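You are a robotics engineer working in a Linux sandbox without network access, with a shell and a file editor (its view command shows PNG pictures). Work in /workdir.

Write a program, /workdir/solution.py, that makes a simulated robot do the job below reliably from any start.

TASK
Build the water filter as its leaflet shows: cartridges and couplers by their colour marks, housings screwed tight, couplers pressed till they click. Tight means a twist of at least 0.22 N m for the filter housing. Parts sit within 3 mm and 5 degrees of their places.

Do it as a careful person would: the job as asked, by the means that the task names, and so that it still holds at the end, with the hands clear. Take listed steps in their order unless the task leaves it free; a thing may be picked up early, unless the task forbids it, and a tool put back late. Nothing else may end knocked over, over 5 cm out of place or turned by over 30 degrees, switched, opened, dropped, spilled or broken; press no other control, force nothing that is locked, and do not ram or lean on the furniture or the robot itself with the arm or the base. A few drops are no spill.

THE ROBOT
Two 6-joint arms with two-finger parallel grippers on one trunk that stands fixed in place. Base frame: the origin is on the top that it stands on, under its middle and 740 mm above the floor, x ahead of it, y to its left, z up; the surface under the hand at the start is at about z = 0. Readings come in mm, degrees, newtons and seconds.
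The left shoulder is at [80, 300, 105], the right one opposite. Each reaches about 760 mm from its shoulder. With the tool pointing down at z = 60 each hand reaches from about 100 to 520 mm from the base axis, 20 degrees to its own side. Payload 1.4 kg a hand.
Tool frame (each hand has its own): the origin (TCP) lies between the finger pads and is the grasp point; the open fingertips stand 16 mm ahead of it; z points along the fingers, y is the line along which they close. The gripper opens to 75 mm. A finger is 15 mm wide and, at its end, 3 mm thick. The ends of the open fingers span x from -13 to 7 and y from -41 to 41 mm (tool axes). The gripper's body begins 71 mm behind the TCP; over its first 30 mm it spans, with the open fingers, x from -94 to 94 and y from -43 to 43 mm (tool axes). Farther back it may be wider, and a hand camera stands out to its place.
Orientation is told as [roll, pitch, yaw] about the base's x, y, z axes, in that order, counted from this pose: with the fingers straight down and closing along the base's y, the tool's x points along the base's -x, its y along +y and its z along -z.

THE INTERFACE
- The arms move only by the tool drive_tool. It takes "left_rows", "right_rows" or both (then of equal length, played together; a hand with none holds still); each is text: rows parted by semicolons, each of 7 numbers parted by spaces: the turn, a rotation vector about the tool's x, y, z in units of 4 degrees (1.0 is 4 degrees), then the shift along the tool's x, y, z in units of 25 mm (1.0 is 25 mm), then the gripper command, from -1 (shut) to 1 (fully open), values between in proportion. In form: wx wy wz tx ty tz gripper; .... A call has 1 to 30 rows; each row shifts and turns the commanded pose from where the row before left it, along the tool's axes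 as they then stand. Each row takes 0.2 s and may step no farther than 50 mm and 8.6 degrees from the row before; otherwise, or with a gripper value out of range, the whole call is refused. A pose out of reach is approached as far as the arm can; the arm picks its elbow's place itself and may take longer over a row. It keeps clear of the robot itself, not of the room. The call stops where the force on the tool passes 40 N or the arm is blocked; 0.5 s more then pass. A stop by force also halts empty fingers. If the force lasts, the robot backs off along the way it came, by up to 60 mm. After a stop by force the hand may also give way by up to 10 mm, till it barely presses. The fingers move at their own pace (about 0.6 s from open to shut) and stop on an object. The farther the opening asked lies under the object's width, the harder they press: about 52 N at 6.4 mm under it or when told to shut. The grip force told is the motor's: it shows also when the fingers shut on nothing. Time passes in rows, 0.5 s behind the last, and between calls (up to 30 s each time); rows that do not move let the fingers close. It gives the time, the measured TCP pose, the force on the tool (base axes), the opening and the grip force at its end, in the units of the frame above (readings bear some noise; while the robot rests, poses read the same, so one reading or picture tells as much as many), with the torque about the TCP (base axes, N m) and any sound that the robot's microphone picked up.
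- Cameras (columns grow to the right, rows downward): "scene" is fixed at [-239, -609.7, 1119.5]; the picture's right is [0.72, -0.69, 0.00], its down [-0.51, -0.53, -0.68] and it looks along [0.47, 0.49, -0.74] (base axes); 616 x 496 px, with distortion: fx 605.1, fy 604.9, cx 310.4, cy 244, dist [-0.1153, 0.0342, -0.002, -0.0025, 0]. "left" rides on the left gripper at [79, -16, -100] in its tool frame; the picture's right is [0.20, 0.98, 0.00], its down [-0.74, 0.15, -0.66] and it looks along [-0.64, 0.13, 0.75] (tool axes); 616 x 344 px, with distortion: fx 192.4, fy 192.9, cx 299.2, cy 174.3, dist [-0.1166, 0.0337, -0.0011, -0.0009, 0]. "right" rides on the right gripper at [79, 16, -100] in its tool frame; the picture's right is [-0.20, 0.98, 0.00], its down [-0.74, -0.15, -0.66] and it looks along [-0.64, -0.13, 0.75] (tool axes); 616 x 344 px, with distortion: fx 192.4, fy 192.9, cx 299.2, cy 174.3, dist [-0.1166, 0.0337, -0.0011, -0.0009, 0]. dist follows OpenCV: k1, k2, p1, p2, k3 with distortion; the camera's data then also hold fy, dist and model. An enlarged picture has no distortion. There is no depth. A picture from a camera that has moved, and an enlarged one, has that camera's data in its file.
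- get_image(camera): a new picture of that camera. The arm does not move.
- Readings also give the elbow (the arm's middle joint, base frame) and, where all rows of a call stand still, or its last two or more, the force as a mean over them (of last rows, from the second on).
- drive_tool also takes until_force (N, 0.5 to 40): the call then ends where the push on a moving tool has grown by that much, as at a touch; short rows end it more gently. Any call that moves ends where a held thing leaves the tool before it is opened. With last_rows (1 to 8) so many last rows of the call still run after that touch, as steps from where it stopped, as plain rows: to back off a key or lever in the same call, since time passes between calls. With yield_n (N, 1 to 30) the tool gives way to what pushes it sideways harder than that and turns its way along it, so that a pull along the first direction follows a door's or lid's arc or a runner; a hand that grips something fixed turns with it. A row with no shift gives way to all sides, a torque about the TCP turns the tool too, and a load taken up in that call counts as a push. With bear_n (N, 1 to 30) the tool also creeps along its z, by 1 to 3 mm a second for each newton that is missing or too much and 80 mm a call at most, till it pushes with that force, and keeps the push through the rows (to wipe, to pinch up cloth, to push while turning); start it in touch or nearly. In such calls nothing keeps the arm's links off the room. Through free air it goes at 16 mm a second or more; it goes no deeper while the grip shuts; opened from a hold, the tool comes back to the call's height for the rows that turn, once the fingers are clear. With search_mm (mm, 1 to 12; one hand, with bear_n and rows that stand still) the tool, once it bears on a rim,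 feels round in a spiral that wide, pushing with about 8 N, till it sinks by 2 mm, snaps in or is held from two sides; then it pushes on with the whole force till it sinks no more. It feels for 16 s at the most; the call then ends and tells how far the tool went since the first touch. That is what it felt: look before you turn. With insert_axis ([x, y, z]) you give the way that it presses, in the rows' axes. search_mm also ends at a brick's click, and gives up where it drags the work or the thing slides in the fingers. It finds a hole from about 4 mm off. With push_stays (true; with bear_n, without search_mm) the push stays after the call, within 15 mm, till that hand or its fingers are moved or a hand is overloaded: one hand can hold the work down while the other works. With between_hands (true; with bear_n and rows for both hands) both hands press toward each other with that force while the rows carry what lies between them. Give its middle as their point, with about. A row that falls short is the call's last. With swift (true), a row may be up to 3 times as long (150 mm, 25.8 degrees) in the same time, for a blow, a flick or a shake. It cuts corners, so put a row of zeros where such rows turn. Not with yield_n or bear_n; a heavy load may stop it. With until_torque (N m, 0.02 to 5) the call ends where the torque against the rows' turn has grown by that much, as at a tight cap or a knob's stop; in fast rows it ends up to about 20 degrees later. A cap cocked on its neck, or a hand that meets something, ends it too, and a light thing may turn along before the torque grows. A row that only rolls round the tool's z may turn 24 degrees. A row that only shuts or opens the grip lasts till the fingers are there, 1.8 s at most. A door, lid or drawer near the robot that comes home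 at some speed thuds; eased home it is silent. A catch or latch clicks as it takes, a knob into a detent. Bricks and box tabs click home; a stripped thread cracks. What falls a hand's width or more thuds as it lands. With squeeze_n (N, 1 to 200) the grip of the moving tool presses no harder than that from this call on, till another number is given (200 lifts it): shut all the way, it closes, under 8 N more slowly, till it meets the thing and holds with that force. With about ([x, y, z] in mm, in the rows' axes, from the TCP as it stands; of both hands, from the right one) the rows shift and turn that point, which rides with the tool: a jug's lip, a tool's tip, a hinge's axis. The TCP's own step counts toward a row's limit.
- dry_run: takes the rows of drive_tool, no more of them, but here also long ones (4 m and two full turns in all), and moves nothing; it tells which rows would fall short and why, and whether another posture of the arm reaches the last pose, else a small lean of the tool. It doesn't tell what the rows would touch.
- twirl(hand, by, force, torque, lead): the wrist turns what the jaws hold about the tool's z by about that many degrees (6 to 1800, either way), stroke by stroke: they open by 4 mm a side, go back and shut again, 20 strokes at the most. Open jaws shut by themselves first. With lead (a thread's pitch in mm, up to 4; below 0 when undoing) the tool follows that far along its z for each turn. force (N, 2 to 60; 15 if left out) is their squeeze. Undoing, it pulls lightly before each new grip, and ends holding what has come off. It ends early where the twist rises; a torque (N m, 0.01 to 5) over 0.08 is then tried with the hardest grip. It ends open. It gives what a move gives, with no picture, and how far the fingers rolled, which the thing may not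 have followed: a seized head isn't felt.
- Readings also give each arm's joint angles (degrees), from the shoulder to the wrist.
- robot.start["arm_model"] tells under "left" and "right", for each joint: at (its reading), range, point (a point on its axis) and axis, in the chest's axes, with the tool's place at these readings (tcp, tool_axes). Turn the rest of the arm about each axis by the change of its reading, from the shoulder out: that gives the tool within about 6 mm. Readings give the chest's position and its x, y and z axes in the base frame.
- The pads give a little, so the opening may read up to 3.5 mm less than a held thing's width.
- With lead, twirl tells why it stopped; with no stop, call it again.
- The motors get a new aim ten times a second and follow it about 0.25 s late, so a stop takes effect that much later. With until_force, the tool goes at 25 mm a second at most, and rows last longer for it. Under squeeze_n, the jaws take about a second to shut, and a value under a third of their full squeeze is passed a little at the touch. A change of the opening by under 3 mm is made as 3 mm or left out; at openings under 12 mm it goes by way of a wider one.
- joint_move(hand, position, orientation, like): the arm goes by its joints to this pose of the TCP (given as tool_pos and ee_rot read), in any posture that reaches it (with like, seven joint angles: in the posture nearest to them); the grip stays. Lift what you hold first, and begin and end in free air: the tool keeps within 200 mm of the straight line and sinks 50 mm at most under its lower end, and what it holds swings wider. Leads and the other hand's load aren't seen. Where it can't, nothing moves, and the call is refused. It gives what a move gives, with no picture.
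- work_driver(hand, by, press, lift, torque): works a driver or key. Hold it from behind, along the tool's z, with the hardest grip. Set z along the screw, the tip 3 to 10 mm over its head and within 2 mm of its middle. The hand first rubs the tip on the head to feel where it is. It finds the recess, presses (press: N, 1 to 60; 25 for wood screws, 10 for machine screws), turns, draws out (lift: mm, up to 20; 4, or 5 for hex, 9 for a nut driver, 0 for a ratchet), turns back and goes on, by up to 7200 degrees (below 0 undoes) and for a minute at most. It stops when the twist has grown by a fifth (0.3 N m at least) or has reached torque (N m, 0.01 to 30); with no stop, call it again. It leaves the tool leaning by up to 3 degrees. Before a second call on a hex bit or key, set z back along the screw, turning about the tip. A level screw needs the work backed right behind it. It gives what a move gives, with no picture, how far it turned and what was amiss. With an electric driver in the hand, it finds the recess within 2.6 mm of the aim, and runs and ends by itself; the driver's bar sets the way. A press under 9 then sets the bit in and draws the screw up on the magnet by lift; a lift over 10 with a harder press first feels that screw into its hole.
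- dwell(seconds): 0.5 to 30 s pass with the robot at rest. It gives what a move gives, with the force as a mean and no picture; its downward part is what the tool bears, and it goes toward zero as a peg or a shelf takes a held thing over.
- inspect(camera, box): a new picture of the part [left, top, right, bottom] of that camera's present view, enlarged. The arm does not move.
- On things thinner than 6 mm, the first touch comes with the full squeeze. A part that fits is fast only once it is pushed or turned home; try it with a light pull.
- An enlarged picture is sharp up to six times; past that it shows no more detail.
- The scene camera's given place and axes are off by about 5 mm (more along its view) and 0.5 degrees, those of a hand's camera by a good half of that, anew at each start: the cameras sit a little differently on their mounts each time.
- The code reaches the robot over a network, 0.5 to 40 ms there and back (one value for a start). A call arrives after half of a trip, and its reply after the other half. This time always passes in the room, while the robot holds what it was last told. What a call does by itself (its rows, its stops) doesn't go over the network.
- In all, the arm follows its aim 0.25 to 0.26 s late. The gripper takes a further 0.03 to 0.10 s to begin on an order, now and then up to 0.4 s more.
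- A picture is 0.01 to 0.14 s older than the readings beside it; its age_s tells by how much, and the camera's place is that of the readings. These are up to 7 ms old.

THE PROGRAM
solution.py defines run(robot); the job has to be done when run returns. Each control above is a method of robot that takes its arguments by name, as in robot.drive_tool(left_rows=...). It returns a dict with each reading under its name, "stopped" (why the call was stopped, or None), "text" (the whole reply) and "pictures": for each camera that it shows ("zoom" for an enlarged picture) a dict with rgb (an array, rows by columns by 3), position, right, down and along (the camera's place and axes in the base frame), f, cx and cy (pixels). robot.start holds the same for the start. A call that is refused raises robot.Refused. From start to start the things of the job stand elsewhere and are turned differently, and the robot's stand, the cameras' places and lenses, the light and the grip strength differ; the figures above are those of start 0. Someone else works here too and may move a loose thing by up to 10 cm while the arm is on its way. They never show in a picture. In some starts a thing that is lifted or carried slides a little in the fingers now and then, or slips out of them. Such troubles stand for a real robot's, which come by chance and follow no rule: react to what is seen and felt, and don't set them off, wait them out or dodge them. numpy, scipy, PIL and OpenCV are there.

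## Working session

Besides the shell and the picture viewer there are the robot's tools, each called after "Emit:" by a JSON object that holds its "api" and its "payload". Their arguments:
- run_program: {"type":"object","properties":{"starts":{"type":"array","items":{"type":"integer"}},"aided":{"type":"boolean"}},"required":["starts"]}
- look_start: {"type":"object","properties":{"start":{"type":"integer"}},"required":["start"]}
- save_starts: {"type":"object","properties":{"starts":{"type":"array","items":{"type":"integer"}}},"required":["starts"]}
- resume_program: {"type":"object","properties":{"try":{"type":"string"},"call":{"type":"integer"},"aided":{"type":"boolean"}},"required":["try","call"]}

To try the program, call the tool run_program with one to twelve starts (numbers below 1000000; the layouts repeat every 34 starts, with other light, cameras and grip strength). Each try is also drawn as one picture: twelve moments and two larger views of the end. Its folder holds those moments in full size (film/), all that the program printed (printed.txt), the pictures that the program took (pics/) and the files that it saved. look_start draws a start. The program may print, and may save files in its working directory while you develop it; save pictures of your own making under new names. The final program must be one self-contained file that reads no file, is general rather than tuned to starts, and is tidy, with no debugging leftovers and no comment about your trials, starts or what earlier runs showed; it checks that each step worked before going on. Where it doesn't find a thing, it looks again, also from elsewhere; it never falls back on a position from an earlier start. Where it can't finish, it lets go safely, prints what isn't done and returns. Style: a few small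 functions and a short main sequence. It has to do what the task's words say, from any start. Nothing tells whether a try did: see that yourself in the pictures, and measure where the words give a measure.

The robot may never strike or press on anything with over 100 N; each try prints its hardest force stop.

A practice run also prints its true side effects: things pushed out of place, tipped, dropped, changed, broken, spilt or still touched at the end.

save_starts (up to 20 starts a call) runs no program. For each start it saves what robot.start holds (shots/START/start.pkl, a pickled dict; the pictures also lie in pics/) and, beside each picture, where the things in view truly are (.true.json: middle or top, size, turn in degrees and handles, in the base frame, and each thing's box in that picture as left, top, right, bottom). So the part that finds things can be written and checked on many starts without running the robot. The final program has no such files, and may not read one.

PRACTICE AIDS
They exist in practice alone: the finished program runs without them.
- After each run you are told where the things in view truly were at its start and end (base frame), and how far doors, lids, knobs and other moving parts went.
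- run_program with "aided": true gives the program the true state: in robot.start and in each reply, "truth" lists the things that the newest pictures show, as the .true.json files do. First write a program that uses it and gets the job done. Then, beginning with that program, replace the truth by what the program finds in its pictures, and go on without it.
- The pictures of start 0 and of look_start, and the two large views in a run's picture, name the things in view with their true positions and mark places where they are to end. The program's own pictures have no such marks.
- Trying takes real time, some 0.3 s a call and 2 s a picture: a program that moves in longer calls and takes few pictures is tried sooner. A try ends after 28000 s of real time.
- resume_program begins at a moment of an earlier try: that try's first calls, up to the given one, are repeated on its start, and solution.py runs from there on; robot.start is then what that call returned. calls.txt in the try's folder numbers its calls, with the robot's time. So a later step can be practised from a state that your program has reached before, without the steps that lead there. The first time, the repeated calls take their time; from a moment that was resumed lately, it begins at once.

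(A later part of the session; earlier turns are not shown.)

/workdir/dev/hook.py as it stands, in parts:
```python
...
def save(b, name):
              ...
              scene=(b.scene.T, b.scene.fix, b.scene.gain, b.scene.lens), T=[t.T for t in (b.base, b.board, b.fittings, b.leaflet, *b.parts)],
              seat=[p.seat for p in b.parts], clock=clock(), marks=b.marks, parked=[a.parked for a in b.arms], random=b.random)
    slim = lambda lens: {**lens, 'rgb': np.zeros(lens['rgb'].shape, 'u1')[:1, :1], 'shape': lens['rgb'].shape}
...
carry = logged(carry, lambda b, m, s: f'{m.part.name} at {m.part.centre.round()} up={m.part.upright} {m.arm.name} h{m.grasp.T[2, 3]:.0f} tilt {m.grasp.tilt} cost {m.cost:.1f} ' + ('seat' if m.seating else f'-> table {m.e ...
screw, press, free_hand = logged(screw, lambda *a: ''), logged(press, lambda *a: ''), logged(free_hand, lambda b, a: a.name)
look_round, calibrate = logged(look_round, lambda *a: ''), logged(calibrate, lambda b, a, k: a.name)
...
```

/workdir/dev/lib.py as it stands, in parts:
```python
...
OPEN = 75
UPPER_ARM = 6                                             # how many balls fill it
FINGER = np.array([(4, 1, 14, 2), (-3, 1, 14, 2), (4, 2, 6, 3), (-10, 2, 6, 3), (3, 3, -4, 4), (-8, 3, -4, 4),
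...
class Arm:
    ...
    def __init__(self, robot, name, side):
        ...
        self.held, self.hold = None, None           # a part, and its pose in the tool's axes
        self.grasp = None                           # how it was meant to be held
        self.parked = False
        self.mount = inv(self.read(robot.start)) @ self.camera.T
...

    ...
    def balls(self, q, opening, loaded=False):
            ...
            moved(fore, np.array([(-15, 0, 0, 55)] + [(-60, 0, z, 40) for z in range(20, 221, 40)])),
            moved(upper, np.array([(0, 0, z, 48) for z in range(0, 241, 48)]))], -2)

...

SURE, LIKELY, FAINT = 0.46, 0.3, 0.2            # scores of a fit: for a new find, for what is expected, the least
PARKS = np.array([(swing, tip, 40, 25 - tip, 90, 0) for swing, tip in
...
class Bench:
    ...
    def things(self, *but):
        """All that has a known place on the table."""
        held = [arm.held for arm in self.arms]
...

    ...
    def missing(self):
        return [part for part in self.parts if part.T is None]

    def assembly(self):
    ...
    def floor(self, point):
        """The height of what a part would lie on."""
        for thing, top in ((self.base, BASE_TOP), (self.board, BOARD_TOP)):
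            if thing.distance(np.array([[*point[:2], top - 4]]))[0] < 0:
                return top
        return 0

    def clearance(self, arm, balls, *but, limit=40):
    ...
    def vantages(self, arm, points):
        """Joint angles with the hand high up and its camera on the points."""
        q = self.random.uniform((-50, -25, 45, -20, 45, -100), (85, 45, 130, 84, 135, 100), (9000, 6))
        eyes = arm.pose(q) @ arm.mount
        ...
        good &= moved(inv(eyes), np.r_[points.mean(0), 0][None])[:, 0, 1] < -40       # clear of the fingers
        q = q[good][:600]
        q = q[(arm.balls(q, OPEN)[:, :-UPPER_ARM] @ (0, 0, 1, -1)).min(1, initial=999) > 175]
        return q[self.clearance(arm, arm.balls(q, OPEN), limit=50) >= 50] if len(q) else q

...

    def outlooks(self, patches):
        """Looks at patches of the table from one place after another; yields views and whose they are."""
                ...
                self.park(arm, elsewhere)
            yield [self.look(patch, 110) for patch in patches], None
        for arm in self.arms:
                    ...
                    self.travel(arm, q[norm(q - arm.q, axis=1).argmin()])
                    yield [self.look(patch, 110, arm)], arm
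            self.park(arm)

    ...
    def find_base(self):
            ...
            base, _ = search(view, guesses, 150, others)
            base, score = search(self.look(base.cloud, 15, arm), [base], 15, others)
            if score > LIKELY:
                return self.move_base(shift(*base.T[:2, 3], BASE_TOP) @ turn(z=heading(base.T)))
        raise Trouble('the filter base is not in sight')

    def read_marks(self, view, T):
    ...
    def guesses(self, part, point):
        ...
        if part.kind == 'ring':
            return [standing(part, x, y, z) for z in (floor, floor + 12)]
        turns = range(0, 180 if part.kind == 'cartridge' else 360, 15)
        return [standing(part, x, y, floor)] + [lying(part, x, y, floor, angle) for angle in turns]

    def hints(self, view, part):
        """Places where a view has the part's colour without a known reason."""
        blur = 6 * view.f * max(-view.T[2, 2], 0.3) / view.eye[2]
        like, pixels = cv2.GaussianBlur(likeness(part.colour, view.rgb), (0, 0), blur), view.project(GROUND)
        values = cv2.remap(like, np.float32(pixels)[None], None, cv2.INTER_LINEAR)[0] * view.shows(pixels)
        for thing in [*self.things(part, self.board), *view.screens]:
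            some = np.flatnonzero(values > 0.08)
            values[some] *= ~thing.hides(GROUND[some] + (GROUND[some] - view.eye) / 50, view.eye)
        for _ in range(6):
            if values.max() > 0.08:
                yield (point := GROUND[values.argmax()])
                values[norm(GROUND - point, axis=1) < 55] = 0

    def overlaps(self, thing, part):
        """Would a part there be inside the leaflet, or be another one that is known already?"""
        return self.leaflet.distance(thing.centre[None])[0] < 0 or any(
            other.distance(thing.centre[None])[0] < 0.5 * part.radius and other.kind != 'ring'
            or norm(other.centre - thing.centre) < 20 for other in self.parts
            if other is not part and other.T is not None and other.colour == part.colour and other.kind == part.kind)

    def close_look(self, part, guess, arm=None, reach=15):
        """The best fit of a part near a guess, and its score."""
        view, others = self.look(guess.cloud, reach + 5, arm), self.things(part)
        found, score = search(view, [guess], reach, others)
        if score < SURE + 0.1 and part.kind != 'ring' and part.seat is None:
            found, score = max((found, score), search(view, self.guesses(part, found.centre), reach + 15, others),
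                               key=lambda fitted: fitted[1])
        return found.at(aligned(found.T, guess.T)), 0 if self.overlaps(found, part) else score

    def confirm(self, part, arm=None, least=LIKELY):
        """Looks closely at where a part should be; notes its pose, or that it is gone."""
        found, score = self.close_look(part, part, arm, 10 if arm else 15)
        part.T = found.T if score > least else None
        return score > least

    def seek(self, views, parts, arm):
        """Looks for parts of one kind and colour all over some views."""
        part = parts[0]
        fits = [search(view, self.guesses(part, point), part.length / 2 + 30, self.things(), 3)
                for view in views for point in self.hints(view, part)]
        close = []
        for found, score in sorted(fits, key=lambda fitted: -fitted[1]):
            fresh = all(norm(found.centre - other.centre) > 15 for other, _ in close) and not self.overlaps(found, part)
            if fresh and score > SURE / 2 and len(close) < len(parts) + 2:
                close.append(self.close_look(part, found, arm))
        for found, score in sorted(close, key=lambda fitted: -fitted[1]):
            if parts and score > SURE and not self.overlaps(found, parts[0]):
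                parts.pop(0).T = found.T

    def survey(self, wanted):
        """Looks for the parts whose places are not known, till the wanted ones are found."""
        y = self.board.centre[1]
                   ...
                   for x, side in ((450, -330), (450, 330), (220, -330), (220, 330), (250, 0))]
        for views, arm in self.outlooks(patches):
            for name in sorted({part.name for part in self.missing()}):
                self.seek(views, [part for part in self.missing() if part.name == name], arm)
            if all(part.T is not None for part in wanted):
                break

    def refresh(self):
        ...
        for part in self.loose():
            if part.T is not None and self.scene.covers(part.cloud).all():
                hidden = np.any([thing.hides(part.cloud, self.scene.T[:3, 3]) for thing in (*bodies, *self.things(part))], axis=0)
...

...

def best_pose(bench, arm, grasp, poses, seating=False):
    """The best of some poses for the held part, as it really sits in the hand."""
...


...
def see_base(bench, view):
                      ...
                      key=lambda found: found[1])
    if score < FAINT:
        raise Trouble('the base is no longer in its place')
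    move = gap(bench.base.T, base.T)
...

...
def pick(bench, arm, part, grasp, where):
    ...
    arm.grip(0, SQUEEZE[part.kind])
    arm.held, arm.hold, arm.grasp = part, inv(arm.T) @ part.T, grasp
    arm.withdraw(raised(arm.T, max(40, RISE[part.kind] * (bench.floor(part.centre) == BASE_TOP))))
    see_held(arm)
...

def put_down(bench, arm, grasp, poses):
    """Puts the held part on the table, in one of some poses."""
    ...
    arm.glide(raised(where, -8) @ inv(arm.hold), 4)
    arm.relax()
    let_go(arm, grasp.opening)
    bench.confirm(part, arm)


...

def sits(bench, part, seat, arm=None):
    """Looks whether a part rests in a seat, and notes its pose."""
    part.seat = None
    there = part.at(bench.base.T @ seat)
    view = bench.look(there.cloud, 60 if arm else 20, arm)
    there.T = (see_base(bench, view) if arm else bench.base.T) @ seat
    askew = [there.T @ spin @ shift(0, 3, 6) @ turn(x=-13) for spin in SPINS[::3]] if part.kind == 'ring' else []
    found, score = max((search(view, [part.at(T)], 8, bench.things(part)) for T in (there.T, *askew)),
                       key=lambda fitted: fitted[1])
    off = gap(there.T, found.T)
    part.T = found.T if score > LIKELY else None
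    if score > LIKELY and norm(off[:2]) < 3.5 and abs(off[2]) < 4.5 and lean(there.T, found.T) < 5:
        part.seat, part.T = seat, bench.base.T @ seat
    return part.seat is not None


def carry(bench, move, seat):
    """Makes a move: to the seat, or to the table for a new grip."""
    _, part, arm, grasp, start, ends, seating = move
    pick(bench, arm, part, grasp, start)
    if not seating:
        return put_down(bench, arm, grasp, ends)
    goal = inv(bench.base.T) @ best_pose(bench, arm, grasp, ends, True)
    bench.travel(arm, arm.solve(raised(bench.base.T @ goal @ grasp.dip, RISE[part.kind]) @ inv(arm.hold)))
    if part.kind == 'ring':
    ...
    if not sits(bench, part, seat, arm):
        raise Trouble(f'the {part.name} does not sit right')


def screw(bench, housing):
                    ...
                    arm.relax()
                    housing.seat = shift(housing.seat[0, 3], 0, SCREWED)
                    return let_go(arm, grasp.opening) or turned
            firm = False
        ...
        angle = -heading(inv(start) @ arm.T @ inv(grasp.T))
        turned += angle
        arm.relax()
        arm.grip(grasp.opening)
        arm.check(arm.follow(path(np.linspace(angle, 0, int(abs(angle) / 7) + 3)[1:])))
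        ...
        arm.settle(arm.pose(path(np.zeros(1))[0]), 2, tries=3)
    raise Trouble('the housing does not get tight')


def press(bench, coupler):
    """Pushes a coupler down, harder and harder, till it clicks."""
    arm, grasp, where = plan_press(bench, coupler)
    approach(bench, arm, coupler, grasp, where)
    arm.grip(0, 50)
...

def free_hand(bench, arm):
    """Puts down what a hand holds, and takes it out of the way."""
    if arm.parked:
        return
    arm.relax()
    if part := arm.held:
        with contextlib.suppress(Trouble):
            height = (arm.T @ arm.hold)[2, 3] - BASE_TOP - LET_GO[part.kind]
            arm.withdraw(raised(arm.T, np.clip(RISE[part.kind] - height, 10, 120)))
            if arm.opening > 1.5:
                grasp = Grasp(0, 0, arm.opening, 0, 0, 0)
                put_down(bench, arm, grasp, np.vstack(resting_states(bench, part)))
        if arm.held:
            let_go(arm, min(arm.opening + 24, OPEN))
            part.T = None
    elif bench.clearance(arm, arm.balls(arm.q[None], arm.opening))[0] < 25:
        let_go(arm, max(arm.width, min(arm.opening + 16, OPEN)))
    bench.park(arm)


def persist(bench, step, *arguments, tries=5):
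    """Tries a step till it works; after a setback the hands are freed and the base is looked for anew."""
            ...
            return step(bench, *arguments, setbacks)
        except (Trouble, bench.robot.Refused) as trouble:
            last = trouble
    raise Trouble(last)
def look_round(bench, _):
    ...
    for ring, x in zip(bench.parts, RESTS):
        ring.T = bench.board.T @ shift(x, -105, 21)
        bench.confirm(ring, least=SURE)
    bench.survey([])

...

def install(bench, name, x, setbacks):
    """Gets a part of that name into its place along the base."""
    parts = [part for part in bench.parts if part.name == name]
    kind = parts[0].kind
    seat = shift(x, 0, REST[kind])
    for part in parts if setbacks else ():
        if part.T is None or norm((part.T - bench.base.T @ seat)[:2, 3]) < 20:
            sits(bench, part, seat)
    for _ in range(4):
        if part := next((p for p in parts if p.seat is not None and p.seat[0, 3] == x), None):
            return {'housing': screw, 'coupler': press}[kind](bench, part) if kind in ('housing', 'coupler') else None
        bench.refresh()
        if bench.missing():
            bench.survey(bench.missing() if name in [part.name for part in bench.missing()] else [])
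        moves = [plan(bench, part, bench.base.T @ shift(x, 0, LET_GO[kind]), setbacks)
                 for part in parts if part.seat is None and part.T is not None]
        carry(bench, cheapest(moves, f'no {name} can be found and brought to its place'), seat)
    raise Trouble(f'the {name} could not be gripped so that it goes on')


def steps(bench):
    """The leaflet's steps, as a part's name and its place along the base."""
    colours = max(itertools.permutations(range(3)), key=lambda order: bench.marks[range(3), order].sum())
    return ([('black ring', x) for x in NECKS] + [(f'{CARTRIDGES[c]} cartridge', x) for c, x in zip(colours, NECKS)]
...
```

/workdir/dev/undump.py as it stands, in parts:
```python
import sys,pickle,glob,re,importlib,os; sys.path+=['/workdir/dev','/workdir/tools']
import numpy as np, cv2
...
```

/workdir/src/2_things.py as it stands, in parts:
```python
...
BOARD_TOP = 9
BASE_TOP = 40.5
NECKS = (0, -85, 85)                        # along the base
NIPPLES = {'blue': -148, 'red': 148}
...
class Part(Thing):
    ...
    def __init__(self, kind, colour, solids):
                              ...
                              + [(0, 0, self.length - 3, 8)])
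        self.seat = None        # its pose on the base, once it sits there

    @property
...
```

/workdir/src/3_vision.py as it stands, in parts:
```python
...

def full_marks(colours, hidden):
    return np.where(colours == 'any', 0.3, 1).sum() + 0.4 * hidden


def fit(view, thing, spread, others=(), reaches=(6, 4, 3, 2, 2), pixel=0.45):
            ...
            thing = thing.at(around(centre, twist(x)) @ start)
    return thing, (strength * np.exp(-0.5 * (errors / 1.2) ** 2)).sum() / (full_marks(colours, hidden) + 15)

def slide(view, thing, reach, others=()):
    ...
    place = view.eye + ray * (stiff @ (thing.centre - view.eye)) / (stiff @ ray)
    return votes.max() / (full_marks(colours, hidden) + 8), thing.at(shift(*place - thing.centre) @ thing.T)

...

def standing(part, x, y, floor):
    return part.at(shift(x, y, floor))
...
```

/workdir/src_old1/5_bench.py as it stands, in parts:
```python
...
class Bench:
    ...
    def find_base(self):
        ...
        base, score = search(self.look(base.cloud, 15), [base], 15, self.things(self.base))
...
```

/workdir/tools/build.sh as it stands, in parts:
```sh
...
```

```bash
cd /workdir && python - <<'E'
import sys; sys.path+=['/workdir/tools']
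from ed import *
sub("        self.seat = None        # its pose on the base, once it sits there\n",
"""        self.lost = True        # its place is not known, or no longer
        self.seat = None        # its pose on the base, once it sits there
        self.fast = False       # it is caught by its thread or its catch
""",
"""def full_marks(colours, hidden):
    return np.where(colours == 'any', 0.3, 1).sum() + 0.4 * hidden
""","""def full_marks(thing, colours, hidden):
    return np.where(colours == 'any', 0.3, 1).sum() + (0.1 if thing.name == 'base' else 0.4) * hidden
""",
"(full_marks(colours, hidden) + 15)","(full_marks(thing, colours, hidden) + 15)",
"(full_marks(colours, hidden) + 8)","(full_marks(thing, colours, hidden) + 8)",
"SURE, LIKELY, FAINT = 0.46, 0.3, 0.2            # scores of a fit: for a new find, for what is expected, the least",
"""LIKELY, FAINT = 0.27, 0.19                      # scores of a fit: for what is expected, and the least
SURE = {'ring': 0.4, 'cartridge': 0.53, 'housing': 0.4, 'coupler': 0.39}        # and for a new find""",
"        return [part for part in self.parts if part.T is None]\n","        return [part for part in self.parts if part.lost]\n",
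'''        """All that has a known place on the table."""''','''        """All that is on the table, where it was last seen."""''',
'''        for thing, top in ((self.base, BASE_TOP), (self.board, BOARD_TOP)):
            if thing.distance(np.array([[*point[:2], top - 4]]))[0] < 0:
                return top
        return 0
''','''        for thing, top in ((self.base, BASE_TOP), (self.fittings, REST_TOP), (self.board, BOARD_TOP)):
            if thing.distance(np.array([[*point[:2], top - 2]]))[0] < 0:
                return top
        return 0

    def grounded(self, part, eye):
        """A part moved along the line of sight till it rests on what is under it."""
        sunk = self.floor(part.centre) - part.T[2, 3] if part.upright else max(
            self.floor(point) + s.outer - point[2] for s in part.solids for point in [apply(part.T, s.points.mean(0))])
        return part.at(along_sight(part.T, eye, sunk if abs(sunk) < 11 else 0))
''',
"BASE_TOP = 40.5\n","REST_TOP = 21\nBASE_TOP = 40.5\n",
"def standing(part, x, y, floor):",'''def along_sight(T, eye, rise):
    """A pose that looks the same from the eye, but lies higher."""
    ray = T[:3, 3] - eye
    return shift(*ray * rise / ray[2]) @ T


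def standing(part, x, y, floor):''',
'''            base, score = search(self.look(base.cloud, 15, arm), [base], 15, others)
            if score > LIKELY:
                return self.move_base(shift(*base.T[:2, 3], BASE_TOP) @ turn(z=heading(base.T)))
''','''            base, score = search(self.look(base.cloud, 15, arm), [base], 15, others)
            if score > 1.5 * LIKELY:
                T = along_sight(base.T, view.eye, BASE_TOP - base.T[2, 3])
                return self.move_base(shift(*T[:3, 3]) @ turn(z=heading(T)))
''',
"            return [standing(part, x, y, z) for z in (floor, floor + 12)]\n","            return [standing(part, x, y, floor)]\n")
func('hints','''
    def hints(self, view, part):
        """Places where a view has the part's colour without a known reason; for a thin ring, places all over."""
        if part.kind == 'ring':
            points = np.vstack([apply(self.board.T, [(x, -105, REST_TOP) for x in RESTS]), GROUND[(GROUND % 60 == 0)[:, :2].all(1)]])
            yield from points[view.shows(view.project(points))]
            return
        blur = 6 * view.f * max(-view.T[2, 2], 0.3) / view.eye[2]
        like, pixels = cv2.GaussianBlur(likeness(part.colour, view.rgb), (0, 0), blur), view.project(GROUND)
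        values = cv2.remap(like, np.float32(pixels)[None], None, cv2.INTER_LINEAR)[0] * view.shows(pixels)
        for thing in [*self.things(part, self.board, self.base), *view.screens]:
            some = np.flatnonzero(values > 0.08)
            values[some] *= ~thing.hides(GROUND[some] + (GROUND[some] - view.eye) / 50, view.eye)
        for _ in range(7):
            if values.max() > 0.08:
                yield (point := GROUND[values.argmax()])
                values[norm(GROUND - point, axis=1) < 55] = 0
''')
func('overlaps','''
    def overlaps(self, thing, part):
        """Would a part there be inside the leaflet, or be another one that is known already?"""
        twins = [other for other in self.parts if other is not part and other.kind == part.kind and not other.lost]
        return self.leaflet.distance(thing.centre[None])[0] < 0 or any(
            other.distance(thing.centre[None])[0] < 0.5 * part.radius for other in twins)
''')
func('close_look','''
    def close_look(self, part, guess, arm=None, reach=15):
        """The best fit of a part near a guess, and its score."""
        view, others = self.look(guess.cloud, reach + 5, arm), self.things(part)
        found, score = search(view, [guess], reach, others)
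        if score < SURE[part.kind] + 0.1 and part.seat is None:
            other, better = search(view, self.guesses(part, guess.centre), reach + 25, others)
            if better > max(score + 0.05, SURE[part.kind]):
                found, score = other, better
        found = found.at(aligned(found.T, guess.T))
        return found if arm else self.grounded(found, view.eye), 0 if self.overlaps(found, part) else score
''')
func('confirm','''
    def confirm(self, part, arm=None, least=LIKELY):
        """Looks closely at where a part should be; notes its pose, or that it is gone."""
        found, score = self.close_look(part, part, arm, 10 if arm else 15)
        part.lost = score < least
        part.T = part.T if part.lost else found.T
        return not part.lost
''')
func('seek','''
    def seek(self, views, parts, arm):
        """Looks for parts of one kind and colour all over some views."""
        part, sure = parts[0], SURE[parts[0].kind]
        fits = [search(view, self.guesses(part, point), part.length / 2 + 35, self.things(), 3)
                for view in views for point in self.hints(view, part)]
        close = []
        for found, score in sorted(fits, key=lambda fitted: -fitted[1]):
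            fresh = all(norm(found.centre - other.centre) > 15 for other, _ in close) and not self.overlaps(found, part)
            if fresh and score > sure / 2 and len(close) < len(parts) + 2:
                close.append(self.close_look(part, found, arm))
        for found, score in sorted(close, key=lambda fitted: -fitted[1]):
            if parts and score > sure and not self.overlaps(found, parts[0]):
                part = parts.pop(0)
                part.T, part.lost = found.T, False
''')
sub('''        for views, arm in self.outlooks(patches):
            for name''','''        for views, arm in self.outlooks(patches):
            for part in self.missing():
                part.T = None
            for name''',
"            if all(part.T is not None for part in wanted):\n","            if not any(part.lost for part in wanted):\n",
"            if part.T is not None and self.scene.covers","            if not part.lost and self.scene.covers",
"        ring.T = bench.board.T @ shift(x, -105, 21)\n        bench.confirm(ring, least=SURE)\n",
"        ring.T = bench.board.T @ shift(x, -105, REST_TOP)\n        bench.confirm(ring, least=SURE['ring'])\n",
"        self.grasp = None                           # how it was meant to be held\n",
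"        self.grasp, self.source = None, None        # how it was meant to be held, and the pose it was taken from\n",
"    arm.held, arm.hold, arm.grasp = part, inv(arm.T) @ part.T, grasp\n","    arm.held, arm.hold, arm.grasp, arm.source = part, inv(arm.T) @ part.T, grasp, part.T\n",
"        return put_down(bench, arm, grasp, ends)\n    goal = inv(bench.base.T) @ best_pose(bench, arm, grasp, ends, True)\n",
"        return put_down(bench, arm, ends)\n    goal, clicks = inv(bench.base.T) @ best_pose(bench, arm, ends, True), arm.clicks\n",
'''        raise Trouble(f'the {part.name} does not sit right')
''','''        raise Trouble(f'the {part.name} does not sit right')
    part.fast = part.kind == 'coupler' and arm.clicks > clicks
''',
'''    arm, grasp, where = plan_press(bench, coupler)
''','''    if coupler.fast:
        return
    arm, grasp, where = plan_press(bench, coupler)
''',
'''    arm.relax()
    let_go(arm, grasp.opening)
    if arm.clicks == clicks:
''','''    coupler.fast = arm.clicks > clicks
    arm.relax()
    let_go(arm, grasp.opening)
    if not coupler.fast:
''',
"        turned += angle\n","        turned += angle\n        housing.fast |= turned > 180\n",
"    raise Trouble('the housing does not get tight')\n","    housing.fast = False\n    raise Trouble('the housing does not get tight')\n",
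"                    housing.seat = shift(housing.seat[0, 3], 0, SCREWED)\n","                    housing.seat, housing.fast = shift(housing.seat[0, 3], 0, SCREWED), True\n",
"    if score < FAINT:\n        raise Trouble('the base is no longer in its place')","    if score < LIKELY:\n        raise Trouble('the base is no longer in its place')",
"        except (Trouble, bench.robot.Refused) as trouble:\n            last","        except (Trouble, ValueError, bench.robot.Refused) as trouble:\n            last",
"def persist(bench, step, *arguments, tries=5):","def persist(bench, step, *arguments, tries=6):")
func('best_pose','''
def best_pose(bench, arm, poses, seating=False):
    """The best of some poses for the held part; the arm must also reach it as the part really sits in the hand."""
    costs = rate(bench, arm, arm.held, [arm.grasp], poses, seating)[:, 0]
    tools = poses @ (arm.grasp.dip if seating else np.eye(4)) @ inv(arm.hold)
    room = leeway(arm.solve(np.array([tools, raised(tools, RISE[arm.held.kind] if seating else 40)]))).min(0)
    return cheapest(zip(np.where(room > 1, costs + 3 * np.exp(-room / 5), np.inf), poses),
                    f'the {arm.held.name} cannot be put there as it is held')[1]

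''',indent='')
func('put_down','''
def put_down(bench, arm, poses):
    """Puts the held part on the table, in one of some poses."""
    part, where = arm.held, best_pose(bench, arm, poses)
    bench.travel(arm, arm.solve(raised(where, 40) @ inv(arm.hold)))
    with contextlib.suppress(Trouble):
        see_held(arm)
    arm.settle(raised(where, 14) @ inv(arm.hold), 2.5, tries=3)
    arm.glide(raised(where, -6) @ inv(arm.hold), 4)
    arm.relax()
    let_go(arm, arm.grasp.opening)
    bench.confirm(part, arm)

''',indent='')
func('sits','''
def sits(bench, part, seat, arm=None):
    """Looks whether a part rests in a seat, and notes its pose."""
    part.seat = None
    view = bench.look(apply(bench.base.T @ seat, part.points), 60 if arm else 20, arm)
    there = part.at((see_base(bench, view) if arm else bench.base.T) @ seat)
    fits = [search(view, [there], 8, bench.things(part))]
    for spin in SPINS[::3] if part.kind == 'ring' else ():
        askew, score = search(view, [part.at(there.T @ spin @ shift(0, 3, 6) @ turn(x=-13))], 8, bench.things(part))
        fits.append((askew, score - 0.05))
    found, score = max(fits, key=lambda fitted: fitted[1])
    off, ray = found.centre - there.centre, found.centre - view.eye
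    off -= ray * np.clip(off[:2] @ ray[:2] / (ray[:2] @ ray[:2]), -0.012, 0.012)       # its distance is less sure
    part.T, part.lost = found.T, score < LIKELY
    if not part.lost and norm(off[:2]) < 3 and -8 < off[2] < 4.5 and lean(there.T, found.T) < 5:
        part.seat, part.T = seat, bench.base.T @ seat
    return part.seat is not None

''',indent='')
func('free_hand','''
def free_hand(bench, arm):
    """Puts down what a hand holds, and takes it out of the way."""
    if arm.parked:
        return
    arm.relax()
    if part := arm.held:
        with contextlib.suppress(Trouble):
            height = (arm.T @ arm.hold)[2, 3] - BASE_TOP - LET_GO[part.kind]
            arm.withdraw(raised(arm.T, np.clip(RISE[part.kind] - height, 10, 120)))
            if arm.opening > 1:
                source = [arm.source[None]] * (bench.floor(arm.source[:3, 3]) < BASE_TOP)
                put_down(bench, arm, np.vstack(source + resting_states(bench, part)))
        if arm.held:
            let_go(arm, arm.grasp.opening)
            part.T, part.lost = None, True
    elif bench.clearance(arm, arm.balls(arm.q[None], arm.opening))[0] < 25:
        let_go(arm, max(arm.width, min(arm.opening + 16, OPEN)))
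    bench.park(arm)

''',indent='')
func('install','''
def install(bench, name, x, setbacks):
    """Gets a part of that name into its place along the base."""
    parts = [part for part in bench.parts if part.name == name]
    kind = parts[0].kind
    seat = shift(x, 0, REST[kind])
    if setbacks:
        away, part = min(((25 if part.lost else norm((part.T - bench.base.T @ seat)[:2, 3]), part) for part in parts),
                         key=lambda pair: pair[0])
        if away <= 25 and not part.fast:
            sits(bench, part, seat)
    for _ in range(4):
        if part := next((p for p in parts if p.seat is not None and p.seat[0, 3] == x), None):
            return {'housing': screw, 'coupler': press}[kind](bench, part) if kind in ('housing', 'coupler') else None
        bench.refresh()
        if bench.missing():
            bench.survey([part for part in parts if part.lost])
        moves = [plan(bench, part, bench.base.T @ shift(x, 0, LET_GO[kind]), setbacks)
                 for part in parts if part.seat is None and not part.lost]
        carry(bench, cheapest(moves, f'no {name} can be found and brought to its place'), seat)
    raise Trouble(f'the {name} could not be gripped so that it goes on')

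''',indent='')
E
sed -i 's/seat=\[p.seat for p in b.parts\], clock/seat=[p.seat for p in b.parts], flags=[(p.lost, p.fast) for p in b.parts], held=[(a.grasp.__dict__ if a.grasp else None, a.source) for a in b.arms], clock/; s/^    for p, s in zip(b.parts, st\[.seat.\]): p.seat = s/    for p, s, f in zip(b.parts, st["seat"], st.get("flags", [(T is None, False) for T in st["T"][4:]])): p.seat, (p.lost, p.fast) = s, f/' dev/hook.py
tools/build.sh dev/hook.py; cd dev; cat ../tools/list.py; (python ev3.py > /tmp/b.txt &) ; python ev.py new; sleep 20; head -12 /tmp/b.txt
```

```text
import json,glob,sys,os,pickle
def things(s):
    out={}
    for cam in ('scene','left','right'):
        for x in json.load(open(f'shots/{s}/pics/000_{cam}.true.json'))['things']:
            out[(x['name'],tuple(x['centre']))]=x
    return list(out.values())
if __name__=='__main__':
  ab={'filter base':'B','sediment cartridge':'sed','carbon cartridge':'car','resin cartridge':'res','filter housing':'H','inlet coupler':'in','outlet coupler':'out','water filter board':'brd','seal ring':'r'}
  for s in sorted(map(int,os.listdir('shots'))):
    if s<int(sys.argv[1]): continue
    print(s,' '.join(f"{ab[x['name']]}({int(x['centre'][0])},{int(x['centre'][1])},{int(x['centre'][2])}|{int(x['yaw']) if ab[x['name']] in 'B brd H in out' else ''},{x['tilt']})" for x in things(s) if x['name'] in ab and x['name']!='seal ring'))
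False black cartridge 11 true [0.38 0.73 0.82 0.85] false [0.04 0.29 0.3 ]
False black ring 11 true [0.73 0.74 0.8  0.82] false [0.07 0.08 0.08]
False blue coupler 12 true [0.45 0.45 0.51 0.59] false [0.04 0.06 0.07]
False orange cartridge 12 true [0.49 0.71 0.78 0.8 ] false [0.01 0.03 0.05]
False red coupler 11 true [0.5  0.51 0.55 0.59] false [0.05 0.07 0.08]
False white cartridge 12 true [0.42 0.42 0.8  0.82] false [0.11 0.15 0.28]
False white housing 11 true [0.67 0.67 0.73 0.75] false [0.1  0.12 0.13]
True black cartridge 12 true [0.57 0.57 0.82 0.83] false [0.13 0.3  0.31]
True black ring 11 true [0.48 0.52 0.74 0.79] false [0.07 0.09 0.09]
True blue coupler 1 true [0.43 0.43 0.43 0.43] false [0.05 0.05 0.05]
True orange cartridge 12 true [0.54 0.57 0.67 0.77] false [0.04 0.24 0.3 ]
True white cartridge 12 true [0.48 0.59 0.76 0.81] false [0.16 0.35 0.4 ]
True white housing 41 true [0.13 0.4  0.53 0.66] false [0.12 0.15 0.25]
20.98490858078003
```

```bash
cd /workdir; cat /tmp/b.txt | head -9; cat > dev/world.py <<'E'
from undump import *
import time
from list import things
NAMES={'seal ring':[0,1,2],'sediment cartridge':[3],'carbon cartridge':[4],'resin cartridge':[5],'filter housing':[6,7,8],'inlet coupler':[9],'outlet coupler':[10]}
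class R: pass
def world(s,rng):
    os.chdir('/workdir')
    r=R(); r.start=pickle.load(open(f'/workdir/shots/{s}/start.pkl','rb')); b=Bench(r); free={k:list(v) for k,v in NAMES.items()}
    T=things(s)
    for t in T:
        F=shift(*t['centre'][:2])@turn(z=t['yaw'])
        if t['name']=='filter base': b.base.T=raised(F,BASE_TOP)
        if t['name']=='water filter board': b.board.T=b.fittings.T=F
        if t['name']=='water filter leaflet': b.leaflet.T=F@shift(0,-96)
    for p,x in zip(b.parts,RESTS): p.T=b.board.T@shift(x,-105,21)
    for t in T:
        if t['name'] in free and t['name']!='seal ring':
            p=b.parts[free[t['name']].pop(0)]; x,y,z=t['centre']
            if t['tilt']<10: p.T=standing(p,x,y,z-p.length/2).T; continue
            for k in range(200):
                p.T=lying(p,x,y,z-p.radius,rng.uniform(0,360)).T
                ax=apply(p.T,np.linspace((0,0,10),(0,0,p.length-10),6))
                if min(o.distance(ax).min() for o in b.things(p,b.board,b.fittings))>p.radius: break
    for p in b.parts:
        if p.T is None: p.T=(standing(p,250,b.board.centre[1]+300,9) if p.kind=='cartridge' else lying(p,190,b.board.centre[1]+(170 if p.colour=='red' else -170),0,rng.uniform(0,360))).T
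        p.lost=False
    for a in b.arms: a.q=a.aim=PARKS[0]; a.T=a.pose(a.q); a.parked=True
    b.marks=np.array([[0,1,0],[1,0,0],[0,0,1.]])
    return b
def whole(s,seed=0):
    rng=np.random.default_rng(s+100*seed); b=world(s,rng); out=[]; t0=time.time()
    for name,x in steps(b):
        parts=[p for p in b.parts if p.name==name and p.seat is None]; kind=parts[0].kind; txt=kind[:3]+':'
        for k in range(4):
            try: m=cheapest([plan(b,p,b.base.T@shift(x,0,LET_GO[kind]),0) for p in parts],'')
            except Trouble: txt+='FAIL '; p=parts[0]; break
            p=m.part; c=rate(b,m.arm,p,[m.grasp],m.ends,m.seating)[:,0]; p.T=m.ends[c.argmin()]
            txt+=f"{m.arm.name[0]}{m.grasp.T[2,3]:.0f}/{m.grasp.tilt}({m.cost:.0f}){'' if m.seating else 'U' if p.upright else 'L'} "
            if m.seating: break
        p.seat=shift(x,0,REST[kind]); p.T=b.base.T@p.seat
        try:
            if kind=='housing': a,g,_,span=plan_strokes(b,p); txt+=f'S{a.name[0]}{g.tilt}/{span} '
            if kind=='coupler': a,g,_=plan_press(b,p); txt+=f'P{a.name[0]}{g.tilt} '
        except Trouble: txt+='NOFIX '
        out.append(txt)
    print(s,f'{time.time()-t0:.0f}s',''.join(out),flush=True)
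if __name__=='__main__':
    for s in map(int,sys.argv[1:]): whole(s)
E
cd dev; python - <<'E'
from world import *
for s in range(34):
    if s==10: continue
    b=world(s,np.random.default_rng(s)); y=b.board.centre[1]
    patches = [box((x - 110, x + 110), (y + side - 110, y + side + 110), (0, 40)).points for x, side in ((450, -330), (450, 330), (220, -330), (220, 330), (250, 0))]
    print(s,b.base.T[:2,3],round(heading(b.base.T)),[len(b.vantages(a,b.base.cloud[::9])) for a in b.arms],[[len(b.vantages(a,p)) for p in patches if p[:,1].mean()*a.side>-120] for a in b.arms])
E
```

```text
0 [404. 110.] -90 [28, 46] [[26, 3, 5], [20, 0, 15]]
1 [419.   5.] 89 [46, 39] [[21, 0, 11], [18, 0, 9]]
2 [404. 110.] -90 [28, 46] [[24, 3, 5], [20, 0, 15]]
3 [404.  10.] -90 [41, 45] [[26, 1, 14], [18, 1, 10]]
4 [423. -47.] -75 [54, 46] [[22, 0, 13], [18, 1, 6]]
5 [394.   0.] -89 [36, 45] [[26, 0, 12], [21, 2, 10]]
6 [354.  60.] -90 [0, 0] [[0, 0, 0], [0, 0, 0]]
7 [404.  10.] -90 [43, 44] [[26, 1, 14], [18, 1, 9]]
8 [388. 118.] -89 [23, 46] [[22, 4, 3], [20, 0, 14]]
9 [373.  52.] -94 [29, 42] [[26, 1, 10], [16, 0, 12]]
11 [460.  62.] -96 [42, 30] [[29, 3, 10], [19, 0, 10]]
12 [ 396. -118.] 96 [35, 27] [[22, 0, 13], [18, 1, 6]]
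13 [377.  39.] -89 [18, 33] [[8, 0, 6], [6, 0, 7]]
14 [420.  46.] 83 [46, 45] [[26, 1, 14], [19, 1, 9]]
15 [404. -25.] -91 [41, 36] [[26, 1, 14], [18, 1, 9]]
16 [386. -93.] -92 [43, 29] [[14, 0, 13], [13, 0, 4]]
17 [404.  10.] -90 [43, 45] [[26, 1, 14], [17, 1, 10]]
18 [384. 111.] -97 [16, 44] [[13, 1, 3], [10, 0, 18]]
19 [404.  60.] -90 [31, 46] [[27, 1, 10], [16, 0, 11]]
20 [404. 110.] -90 [28, 46] [[26, 3, 5], [20, 0, 16]]
21 [481. 121.] -89 [42, 39] [[27, 1, 10], [17, 0, 11]]
22 [408.  15.] -110 [44, 46] [[25, 0, 13], [19, 1, 10]]
23 [420. -52.] -97 [50, 47] [[26, 1, 14], [18, 1, 9]]
24 [404. 110.] -90 [29, 46] [[24, 2, 4], [20, 0, 15]]
25 [404. 160.] -90 [32, 47] [[18, 2, 5], [21, 1]]
26 [390. 164.] -90 [27, 48] [[18, 3, 6], [22, 1]]
27 [417.  81.] 70 [32, 42] [[25, 2, 5], [19, 0, 15]]
28 [385. 172.] -91 [25, 43] [[19, 4, 5], [24, 1]]
29 [348.  59.] -90 [0, 0] [[0, 0, 0], [0, 0, 0]]
30 [404.  10.] -90 [42, 45] [[26, 1, 14], [17, 1, 10]]
31 [414.  -2.] 104 [56, 37] [[26, 0, 12], [22, 2, 10]]
32 [379. 101.] -87 [0, 14] [[0, 0, 1], [1, 0, 2]]
33 [438. 223.] 90 [0, 0] [[0, 0, 0], [0, 0]]
```

```bash
cd /workdir && python - <<'E'
import sys; sys.path+=['/workdir/tools']
from ed import *
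sub("UPPER_ARM = 6 ","UPPER_ARM = 5 ","for z in range(0, 241, 48)","for z in range(48, 241, 48)",
"(85, 45, 130, 84, 135, 100), (9000, 6))","(100, 45, 140, 84, 140, 100), (20000, 6))",
"        q = q[good][:600]\n","        q = q[good][:1500]\n",
"limit=50) >= 50] if len(q) else q","limit=45) >= 45] if len(q) else q",
"box((x - 110, x + 110), (y + side - 110, y + side + 110), (0, 40)).points","box((x - 50, x + 50), (y + side - 50, y + side + 50), (0, 40)).points",
"yield [self.look(patch, 110) for patch in patches], None","yield [self.look(patch, margin) for patch in patches], None",
"yield [self.look(patch, 110, arm)], arm","yield [self.look(patch, margin, arm)], arm",
"def outlooks(self, patches):","def outlooks(self, patches, margin=110):",
"for views, arm in self.outlooks(patches):","for views, arm in self.outlooks(patches, 180):")
E
tools/build.sh dev/hook.py; cd dev; python - <<'E'
from world import *
for s in (0,6,13,18,29,32,33):
    b=world(s,np.random.default_rng(s)); y=b.board.centre[1]
    patches = [box((x - 50, x + 50), (y + side - 50, y + side + 50), (0, 40)).points for x, side in ((450, -330), (450, 330), (220, -330), (220, 330), (250, 0))]
    print(s,b.base.T[:2,3],round(heading(b.base.T)),[len(b.vantages(a,b.base.cloud[::9])) for a in b.arms],[[len(b.vantages(a,p)) for p in patches if p[:,1].mean()*a.side>-120] for a in b.arms])
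E
(python world.py $(seq 0 9) $(seq 11 16) > /tmp/w1.txt &); python world.py $(seq 17 33) > /tmp/w2.txt; sleep 15; cat /tmp/w1.txt /tmp/w2.txt | sed 's/rin://g; s/car://g; s/hou:/H/g; s/cou:/C/g'
```

```text
0 [404. 110.] -90 [51, 78] [[144, 9, 35], [147, 13, 93]]
6 [354.  60.] -90 [46, 71] [[130, 10, 54], [132, 15, 79]]
13 [377.  39.] -89 [51, 76] [[131, 8, 60], [134, 14, 73]]
18 [384. 111.] -97 [44, 85] [[143, 10, 38], [147, 14, 93]]
29 [348.  59.] -90 [44, 71] [[129, 9, 54], [131, 14, 79]]
32 [379. 101.] -87 [43, 78] [[143, 9, 37], [148, 14, 97]]
33 [438. 223.] 90 [49, 59] [[142, 20, 25], [152, 18]]
0 19s l16/0(8) l16/0(8) l16/0(8) l60/30(1) l84/20(1) l60/30(1) Hl68/30(2) Sl50/90 Hr93/70(5)U l68/30(2) Sl50/90 Hr95/-70(2) Sr50/90 Cr44/90(7)L l51/50(3) Pl35 Cl47/70(4) Pr30 
1 11s l14/0(8) r16/0(8) l14/0(8) l60/30(1) l60/30(2) l84/20(1) Hr68/40(2) Sl50/105 Hr95/-70(3) Sr50/105 Hr66/80(6) Sl50/90 Cr17/60(5) Pr30 Cl49/60(2) Pl30 
2 16s l16/0(8) l16/0(8) l16/0(8) l84/20(1) l84/20(1) l60/30(1) Hr68/-70(3) Sl50/90 Hr93/70(5)U l68/30(2) Sl50/90 Hr68/-70(5) Sr50/90 Cl47/70(3) Pl35 Cl49/-70(4) Pr30 
3 12s l14/0(8) l16/0(8) r16/0(8) l60/30(1) l84/20(1) r60/30(1) Hr66/70(4) Sl50/105 Hr68/-70(3) Sl50/90 Hr92/90(8)L r95/-70(3) Sr50/105 Cl44/90(8)L l51/50(2) Pl30 Cl47/70(5) Pr30 
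4 13s r14/0(8) l14/0(8) r16/0(8) l60/30(1) l84/20(1) r60/30(1) Hr68/30(2) Sr50/105 Hr118/90(7)U l68/30(2) Sl50/105 Hr92/90(9) Sr50/105 CFAIL Pl30 Cr47/70(4) Pr40 
5 12s r14/0(8) l16/0(8) r16/0(8) l60/30(1) l84/20(1) l60/30(1) Hr67/50(3) Sr50/105 Hr66/70(6) Sl50/105 Hr66/70(6) Sr50/90 Cl47/70(5) Pl30 Cl51/-60(8)U r49/60(2) Pr30 
6 13s l16/0(8) l16/0(8) r16/0(8) l84/20(1) l84/20(1) l60/30(1) Hr95/-70(2) Sl50/105 Hr96/-50(5)U l68/30(2) Sl50/90 Hr66/80(5) Sr50/90 Cl44/90(10)L l51/50(2) Pl30 Cr51/-60(5) Pr30 
7 13s l14/0(8) l16/0(8) r16/0(8) FAIL l84/20(1) l60/30(1) Hr67/60(5) Sl50/105 Hr66/70(6) Sl50/90 Hr65/90(9)L r95/-70(3) Sr50/105 Cl51/-60(3) Pl30 Cr52/40(1) Pr30 
8 11s l16/0(8) l16/0(8) l16/0(8) l84/20(1) l84/20(1) l84/20(1) Hl68/30(2) Sl50/90 Hl95/-70(4) Sl50/90 Hr92/90(7)L r95/-70(2) Sr50/90 Cl51/-60(2) Pl35 Cl47/70(3) Pr30 
9 16s l16/0(8) l16/0(8) r16/0(8) l84/20(1) l84/20(1) l60/30(1) Hr68/-70(2) Sr50/105 Hr118/90(7)U l68/30(2) Sl50/105 Hr66/80(6) Sr50/90 Cl51/-60(2) Pl35 CFAIL Pr30 
11 11s l13/-10(8) l14/0(8) r13/-10(9) l60/30(1) l84/20(1) l60/30(2) Hl68/40(2) Sl50/105 Hr95/-60(6)U l68/40(2) Sl50/90 Hr66/80(7) Sr50/90 Cr44/90(7)L l49/60(2) Pl35 Cl47/70(5) Pr30 
12 9s r16/0(8) r16/0(8) r16/0(8) l60/40(2) r60/40(2) l60/30(1) Hr68/30(2) Sr50/105 Hr68/-70(4) Sr50/105 Hr66/70(6) Sl50/105 Cr49/60(6) Pr40 Cl49/-70(3) Pl30 
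13 8s l16/0(8) l16/0(8) r16/0(8) l84/20(1) l84/20(1) l60/30(1) Hr95/-70(2) Sl50/105 Hl68/40(2) Sl50/90 Hr66/80(6) Sr50/105 Cr47/70(5) Pl30 Cr48/-80(11) Pr30 
14 9s l14/0(8) r16/0(8) l16/0(8) l60/30(1) l60/30(1) l84/20(1) Hr95/-70(2) Sl50/90 Hr95/-70(2) Sl50/105 Hl96/-50(7)U l68/30(2) Sl50/105 Cr49/-70(4) Pr30 Cl49/60(2) Pl35 
15 11s r14/0(8) l16/0(8) r16/0(8) l60/30(1) l84/20(1) r60/30(1) Hr66/70(6) Sr50/105 Hr95/-70(2) Sl50/105 Hr65/90(13)L r95/-70(2) Sr50/90 Cr49/60(6) Pl30 Cr52/40(1) Pr30 
16 11s r16/0(8) r14/0(8) r16/0(8) l60/30(1) l60/30(1) r60/30(1) Hr67/60(4) Sr50/105 Hr95/-70(3) Sl50/105 Hr95/-70(2) Sr50/105 CFAIL Pl30 Cl47/70(6) Pr35 
17 17s l14/0(8) l16/0(8) r16/0(8) l60/30(1) l84/20(1) r84/20(1) Hr68/-60(5) Sl50/105 Hr66/70(6) Sl50/90 Hr118/90(8)U r68/30(2) Sr50/105 Cl51/-60(3) Pl30 Cl49/60(6) Pr30 
18 15s l16/0(8) l16/0(8) l16/0(8) l84/20(1) l84/20(1) l84/20(1) Hl68/30(2) Sl50/105 Hl67/50(3) Sl50/105 Hr95/-70(2) Sr50/105 Cr52/-50(5)U l52/40(1) Pl35 Cl47/70(7) Pr30 
19 17s l16/0(8) l16/0(8) r16/0(8) l84/20(1) l84/20(1) l60/30(1) Hl68/40(2) Sl50/105 Hr96/-50(5)U l68/30(2) Sl50/105 Hr66/80(6) Sr50/105 Cl51/-60(2) Pl35 Cl47/70(5) Pr30 
20 10s l16/0(8) l16/0(8) l16/0(8) l84/20(1) l84/20(1) l60/30(1) Hr68/-70(3) Sl50/90 Hl95/-70(3) Sl50/90 Hr95/-70(4) Sr50/90 Cl51/-60(2) Pl35 CFAIL Pr30 
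21 12s l14/0(8) l16/0(8) l15/20(10) l60/30(1) l84/20(1) l60/30(1) Hr67/60(5) Sl50/105 Hr95/-70(6)U l68/30(2) Sl50/90 HFAIL Sl50/90 Cl49/60(3) Pl35 Cl47/70(5) Pr35 
22 12s l14/0(8) l14/0(8) r16/0(8) l60/30(1) l84/20(1) l60/30(1) Hr95/-70(2) Sl50/105 Hr93/80(6)U l68/30(2) Sl50/105 Hr66/80(5) Sr50/105 Cr53/-40(5)U l52/40(1) Pl40 Cl51/-60(3) Pr30 
23 10s r14/0(8) l14/0(8) r16/0(8) l60/30(1) l60/30(1) l60/40(2) Hr67/50(3) Sr50/105 Hr95/-70(2) Sl50/90 Hr95/-70(3) Sr50/90 Cl49/-70(6) Pl35 Cr51/-60(3) Pr30 
24 10s l16/0(8) l16/0(8) l16/0(8) l60/30(1) l84/20(1) l60/30(1) Hl68/30(2) Sl50/90 Hl95/-60(4) Sl50/90 Hr95/-70(2) Sr50/90 Cl51/50(2) Pl35 Cl49/60(3) Pr30 
25 13s l16/0(8) l16/0(8) l16/0(8) l84/20(1) l84/20(1) l84/20(1) Hl68/40(2) Sl50/105 Hl68/-70(5) Sl50/105 Hr66/80(6) Sl50/90 Cl49/-70(4) Pl10 Cl49/60(6) Pr30 
26 12s l16/0(8) l16/0(8) l16/0(8) l84/-60(5) l84/20(1) l84/20(1) Hr67/50(4) Sl50/105 Hr96/-50(5)U l68/30(2) Sl50/105 Hl95/-60(5) Sl50/90 Cl49/-70(4) Pl10 CFAIL Pr30 
27 9s l16/0(8) l14/0(8) l16/0(8) l84/20(1) l60/30(1) l84/20(1) Hl68/30(2) Sl50/105 Hr68/30(2) Sl50/105 Hr94/50(5)U l68/30(2) Sl40/90 Cl51/-60(2) Pr30 Cl47/70(3) Pl40 
28 13s l16/0(8) l16/0(8) l16/0(8) l60/30(1) l84/20(1) l84/20(1) Hr66/70(6) Sl50/105 Hl66/80(6) Sl50/105 Hr68/-70(5) Sl50/90 Cr13/90(9)L l51/50(2) Pl10 Cl49/60(3) Pl15 
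29 10s l16/0(8) l16/0(8) r16/0(8) l84/20(1) l84/20(1) l84/20(1) Hl68/30(2) Sl50/105 Hr69/-50(6)U l68/30(2) Sl50/90 HFAIL Sr50/90 Cl51/-60(3) Pl30 Cl49/-70(5) Pr30 
30 10s l14/0(8) l16/0(8) r16/0(8) l60/30(1) l84/20(1) r60/30(1) Hr95/-60(5) Sl50/105 Hr95/-70(2) Sl50/90 Hr66/80(6) Sr50/105 Cr47/70(5) Pl30 Cr49/-70(4) Pr30 
31 11s r14/0(8) r14/0(8) l16/0(8) l60/30(1) l60/40(2) l84/20(1) Hr68/40(2) Sl50/105 Hr66/80(5) Sr50/90 Hr118/90(7)U l68/30(1) Sl50/105 CFAIL Pr35 Cl49/60(3) Pl30 
32 10s l16/0(8) l16/0(8) l14/0(8) l84/20(1) l84/20(1) l84/20(1) Hr95/-70(2) Sl50/105 Hl95/-70(2) Sl50/105 Hl124/-60(7) Sr50/105 Cl51/-60(3) Pl35 Cl49/-70(3) Pr30 
33 8s l16/0(8) l16/0(8) l16/0(8) l84/-60(4) l84/20(1) l84/20(1) Hl68/30(2) Sl50/105 Hr66/80(5) Sl50/105 Hl67/50(5) Sl40/90 Cl49/-70(2) Pl40 CFAIL Pl40 
```

```bash
cd /workdir; cd dev; cat > why.py <<'E'
from world import *
import world as W
def why(s,seed=0):
    rng=np.random.default_rng(s+100*seed); b=world(s,rng)
    for name,x in steps(b):
        parts=[p for p in b.parts if p.name==name and p.seat is None]; kind=parts[0].kind; seat=b.base.T@shift(x,0,LET_GO[kind])
        if kind=='ring': p=parts[0]
        else:
          for k in range(4):
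            try: m=cheapest([plan(b,p,seat,0) for p in parts],'')
            except Trouble:
                p=parts[0]; G=grasps_of(p,b.arms[0]); fl=[np.eye(4),shift(z=p.length)@turn(y=180)][:1+(kind=='cartridge')]
                S=np.vstack([p.T@f@SPINS for f in fl]); print(s,name,'at',p.centre.round(),'axis',p.T[:3,2].round(2),'seat',seat[:3,3].round(),'leaflet x',b.leaflet.T[0,3].round())
                for a in b.arms:
                    pk=rate(b,a,p,G,S).min(0); pt=rate(b,a,p,G,seat@SPINS,True).min(0); t=(S[:,None]@np.array([g.T for g in G])); r=(leeway(a.solve(t))>3)&(t[...,2,2]<.1)&(abs(t[...,2,1])<.55)
                    f=lambda c:' '.join(f'{g.T[2,3]:.0f}/{g.tilt}' for g,v in zip(G,c) if v)
                    print('  ',a.name,'reach:',f(r.any(0))[:80],'| pick:',f(np.isfinite(pk))[:80],'| put:',f(np.isfinite(pt))[:80])
                break
            p=m.part; c=rate(b,m.arm,p,[m.grasp],m.ends,m.seating)[:,0]; p.T=m.ends[c.argmin()]
            if m.seating: break
        p.seat=shift(x,0,REST[kind]); p.T=b.base.T@p.seat
for s in map(int,sys.argv[1:]): why(s)
E
(python why.py 4 7 9 16 20 > /tmp/w1.txt &); python why.py 21 26 29 31 33; sleep 5; cat /tmp/w1.txt
```

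```text
21 white housing at [ 490. -299.   38.] axis [ 0.99 -0.12  0.  ] seat [482.  36.  50.] leaflet x 553.0
   left reach:  | pick:  | put: 121/70 119/80 118/90 95/-70 95/-60 94/50 94/60 93/70 93/80 92/90 68/-70 68/-60 6
   right reach: 92/90 65/90 | pick:  | put: 121/70 119/80 118/90 95/-80 94/50 94/60 93/70 93/80 92/90 67/50 67/60 66/70 66/8
26 red coupler at [213. 383.  20.] axis [-0.94 -0.33  0.  ] seat [390.  16.  46.] leaflet x 557.0
   left reach: 46/-90 48/-80 49/-70 51/-60 52/-50 53/-40 54/-30 55/-20 55/0 52/40 51/50 49/60 1 | pick: 46/-90 48/-80 15/-90 | put: 49/-70 51/-60 52/-50 53/-40 54/-30 55/-20 54/20 53/30 52/40 51/50 49/60 47/70 19
   right reach: 53/-40 54/-30 55/-20 55/-10 55/0 22/-20 22/-10 | pick:  | put: 49/-70 51/-60 52/-50 53/-40 54/-30 55/-20 54/20 53/30 52/40 51/50 49/60 47/70 19
29 white housing at [ 492. -226.   37.] axis [0.95 0.31 0.  ] seat [348. -26.  50.] leaflet x 503.0
   left reach:  | pick:  | put: 121/70 119/80 118/90 95/-80 95/-70 95/-60 95/30 95/40 94/50 94/60 93/70 93/80 92
   right reach: 65/90 | pick:  | put: 124/-60 125/-50 121/70 119/80 118/90 95/-80 95/-70 95/-60 96/-50 96/-40 95/30 95
31 blue coupler at [ 172. -198.   13.] axis [-0.47 -0.88  0.  ] seat [ 450. -146.   46.] leaflet x 553.0
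   left reach: 44/90 14/80 13/90 | pick:  | put: 47/70
   right reach: 46/-90 48/-80 49/-70 51/-60 52/-50 53/-40 54/-30 55/0 55/10 54/20 53/30 52/40 51 | pick: 46/-90 | put: 49/-70 51/-60 52/-50 53/-40 54/-30 55/-20 53/30 52/40 51/50 49/60 47/70 19/-60 2
33 red coupler at [187. 391.  22.] axis [-0.85 -0.53  0.  ] seat [438. 371.  46.] leaflet x 503.0
   left reach: 46/-90 48/-80 49/-70 51/-60 52/-50 53/-40 54/-30 55/-20 55/0 55/10 54/20 51/50 4 | pick: 46/-90 15/-90 | put: 49/-70 51/-60 52/-50 53/-40 54/-30 55/-20 55/-10 55/10 53/30 52/40 51/50 49/60 4
   right reach: 53/-40 54/-30 55/-20 55/-10 55/0 21/-30 22/-20 22/-10 22/0 | pick:  | put: 
```

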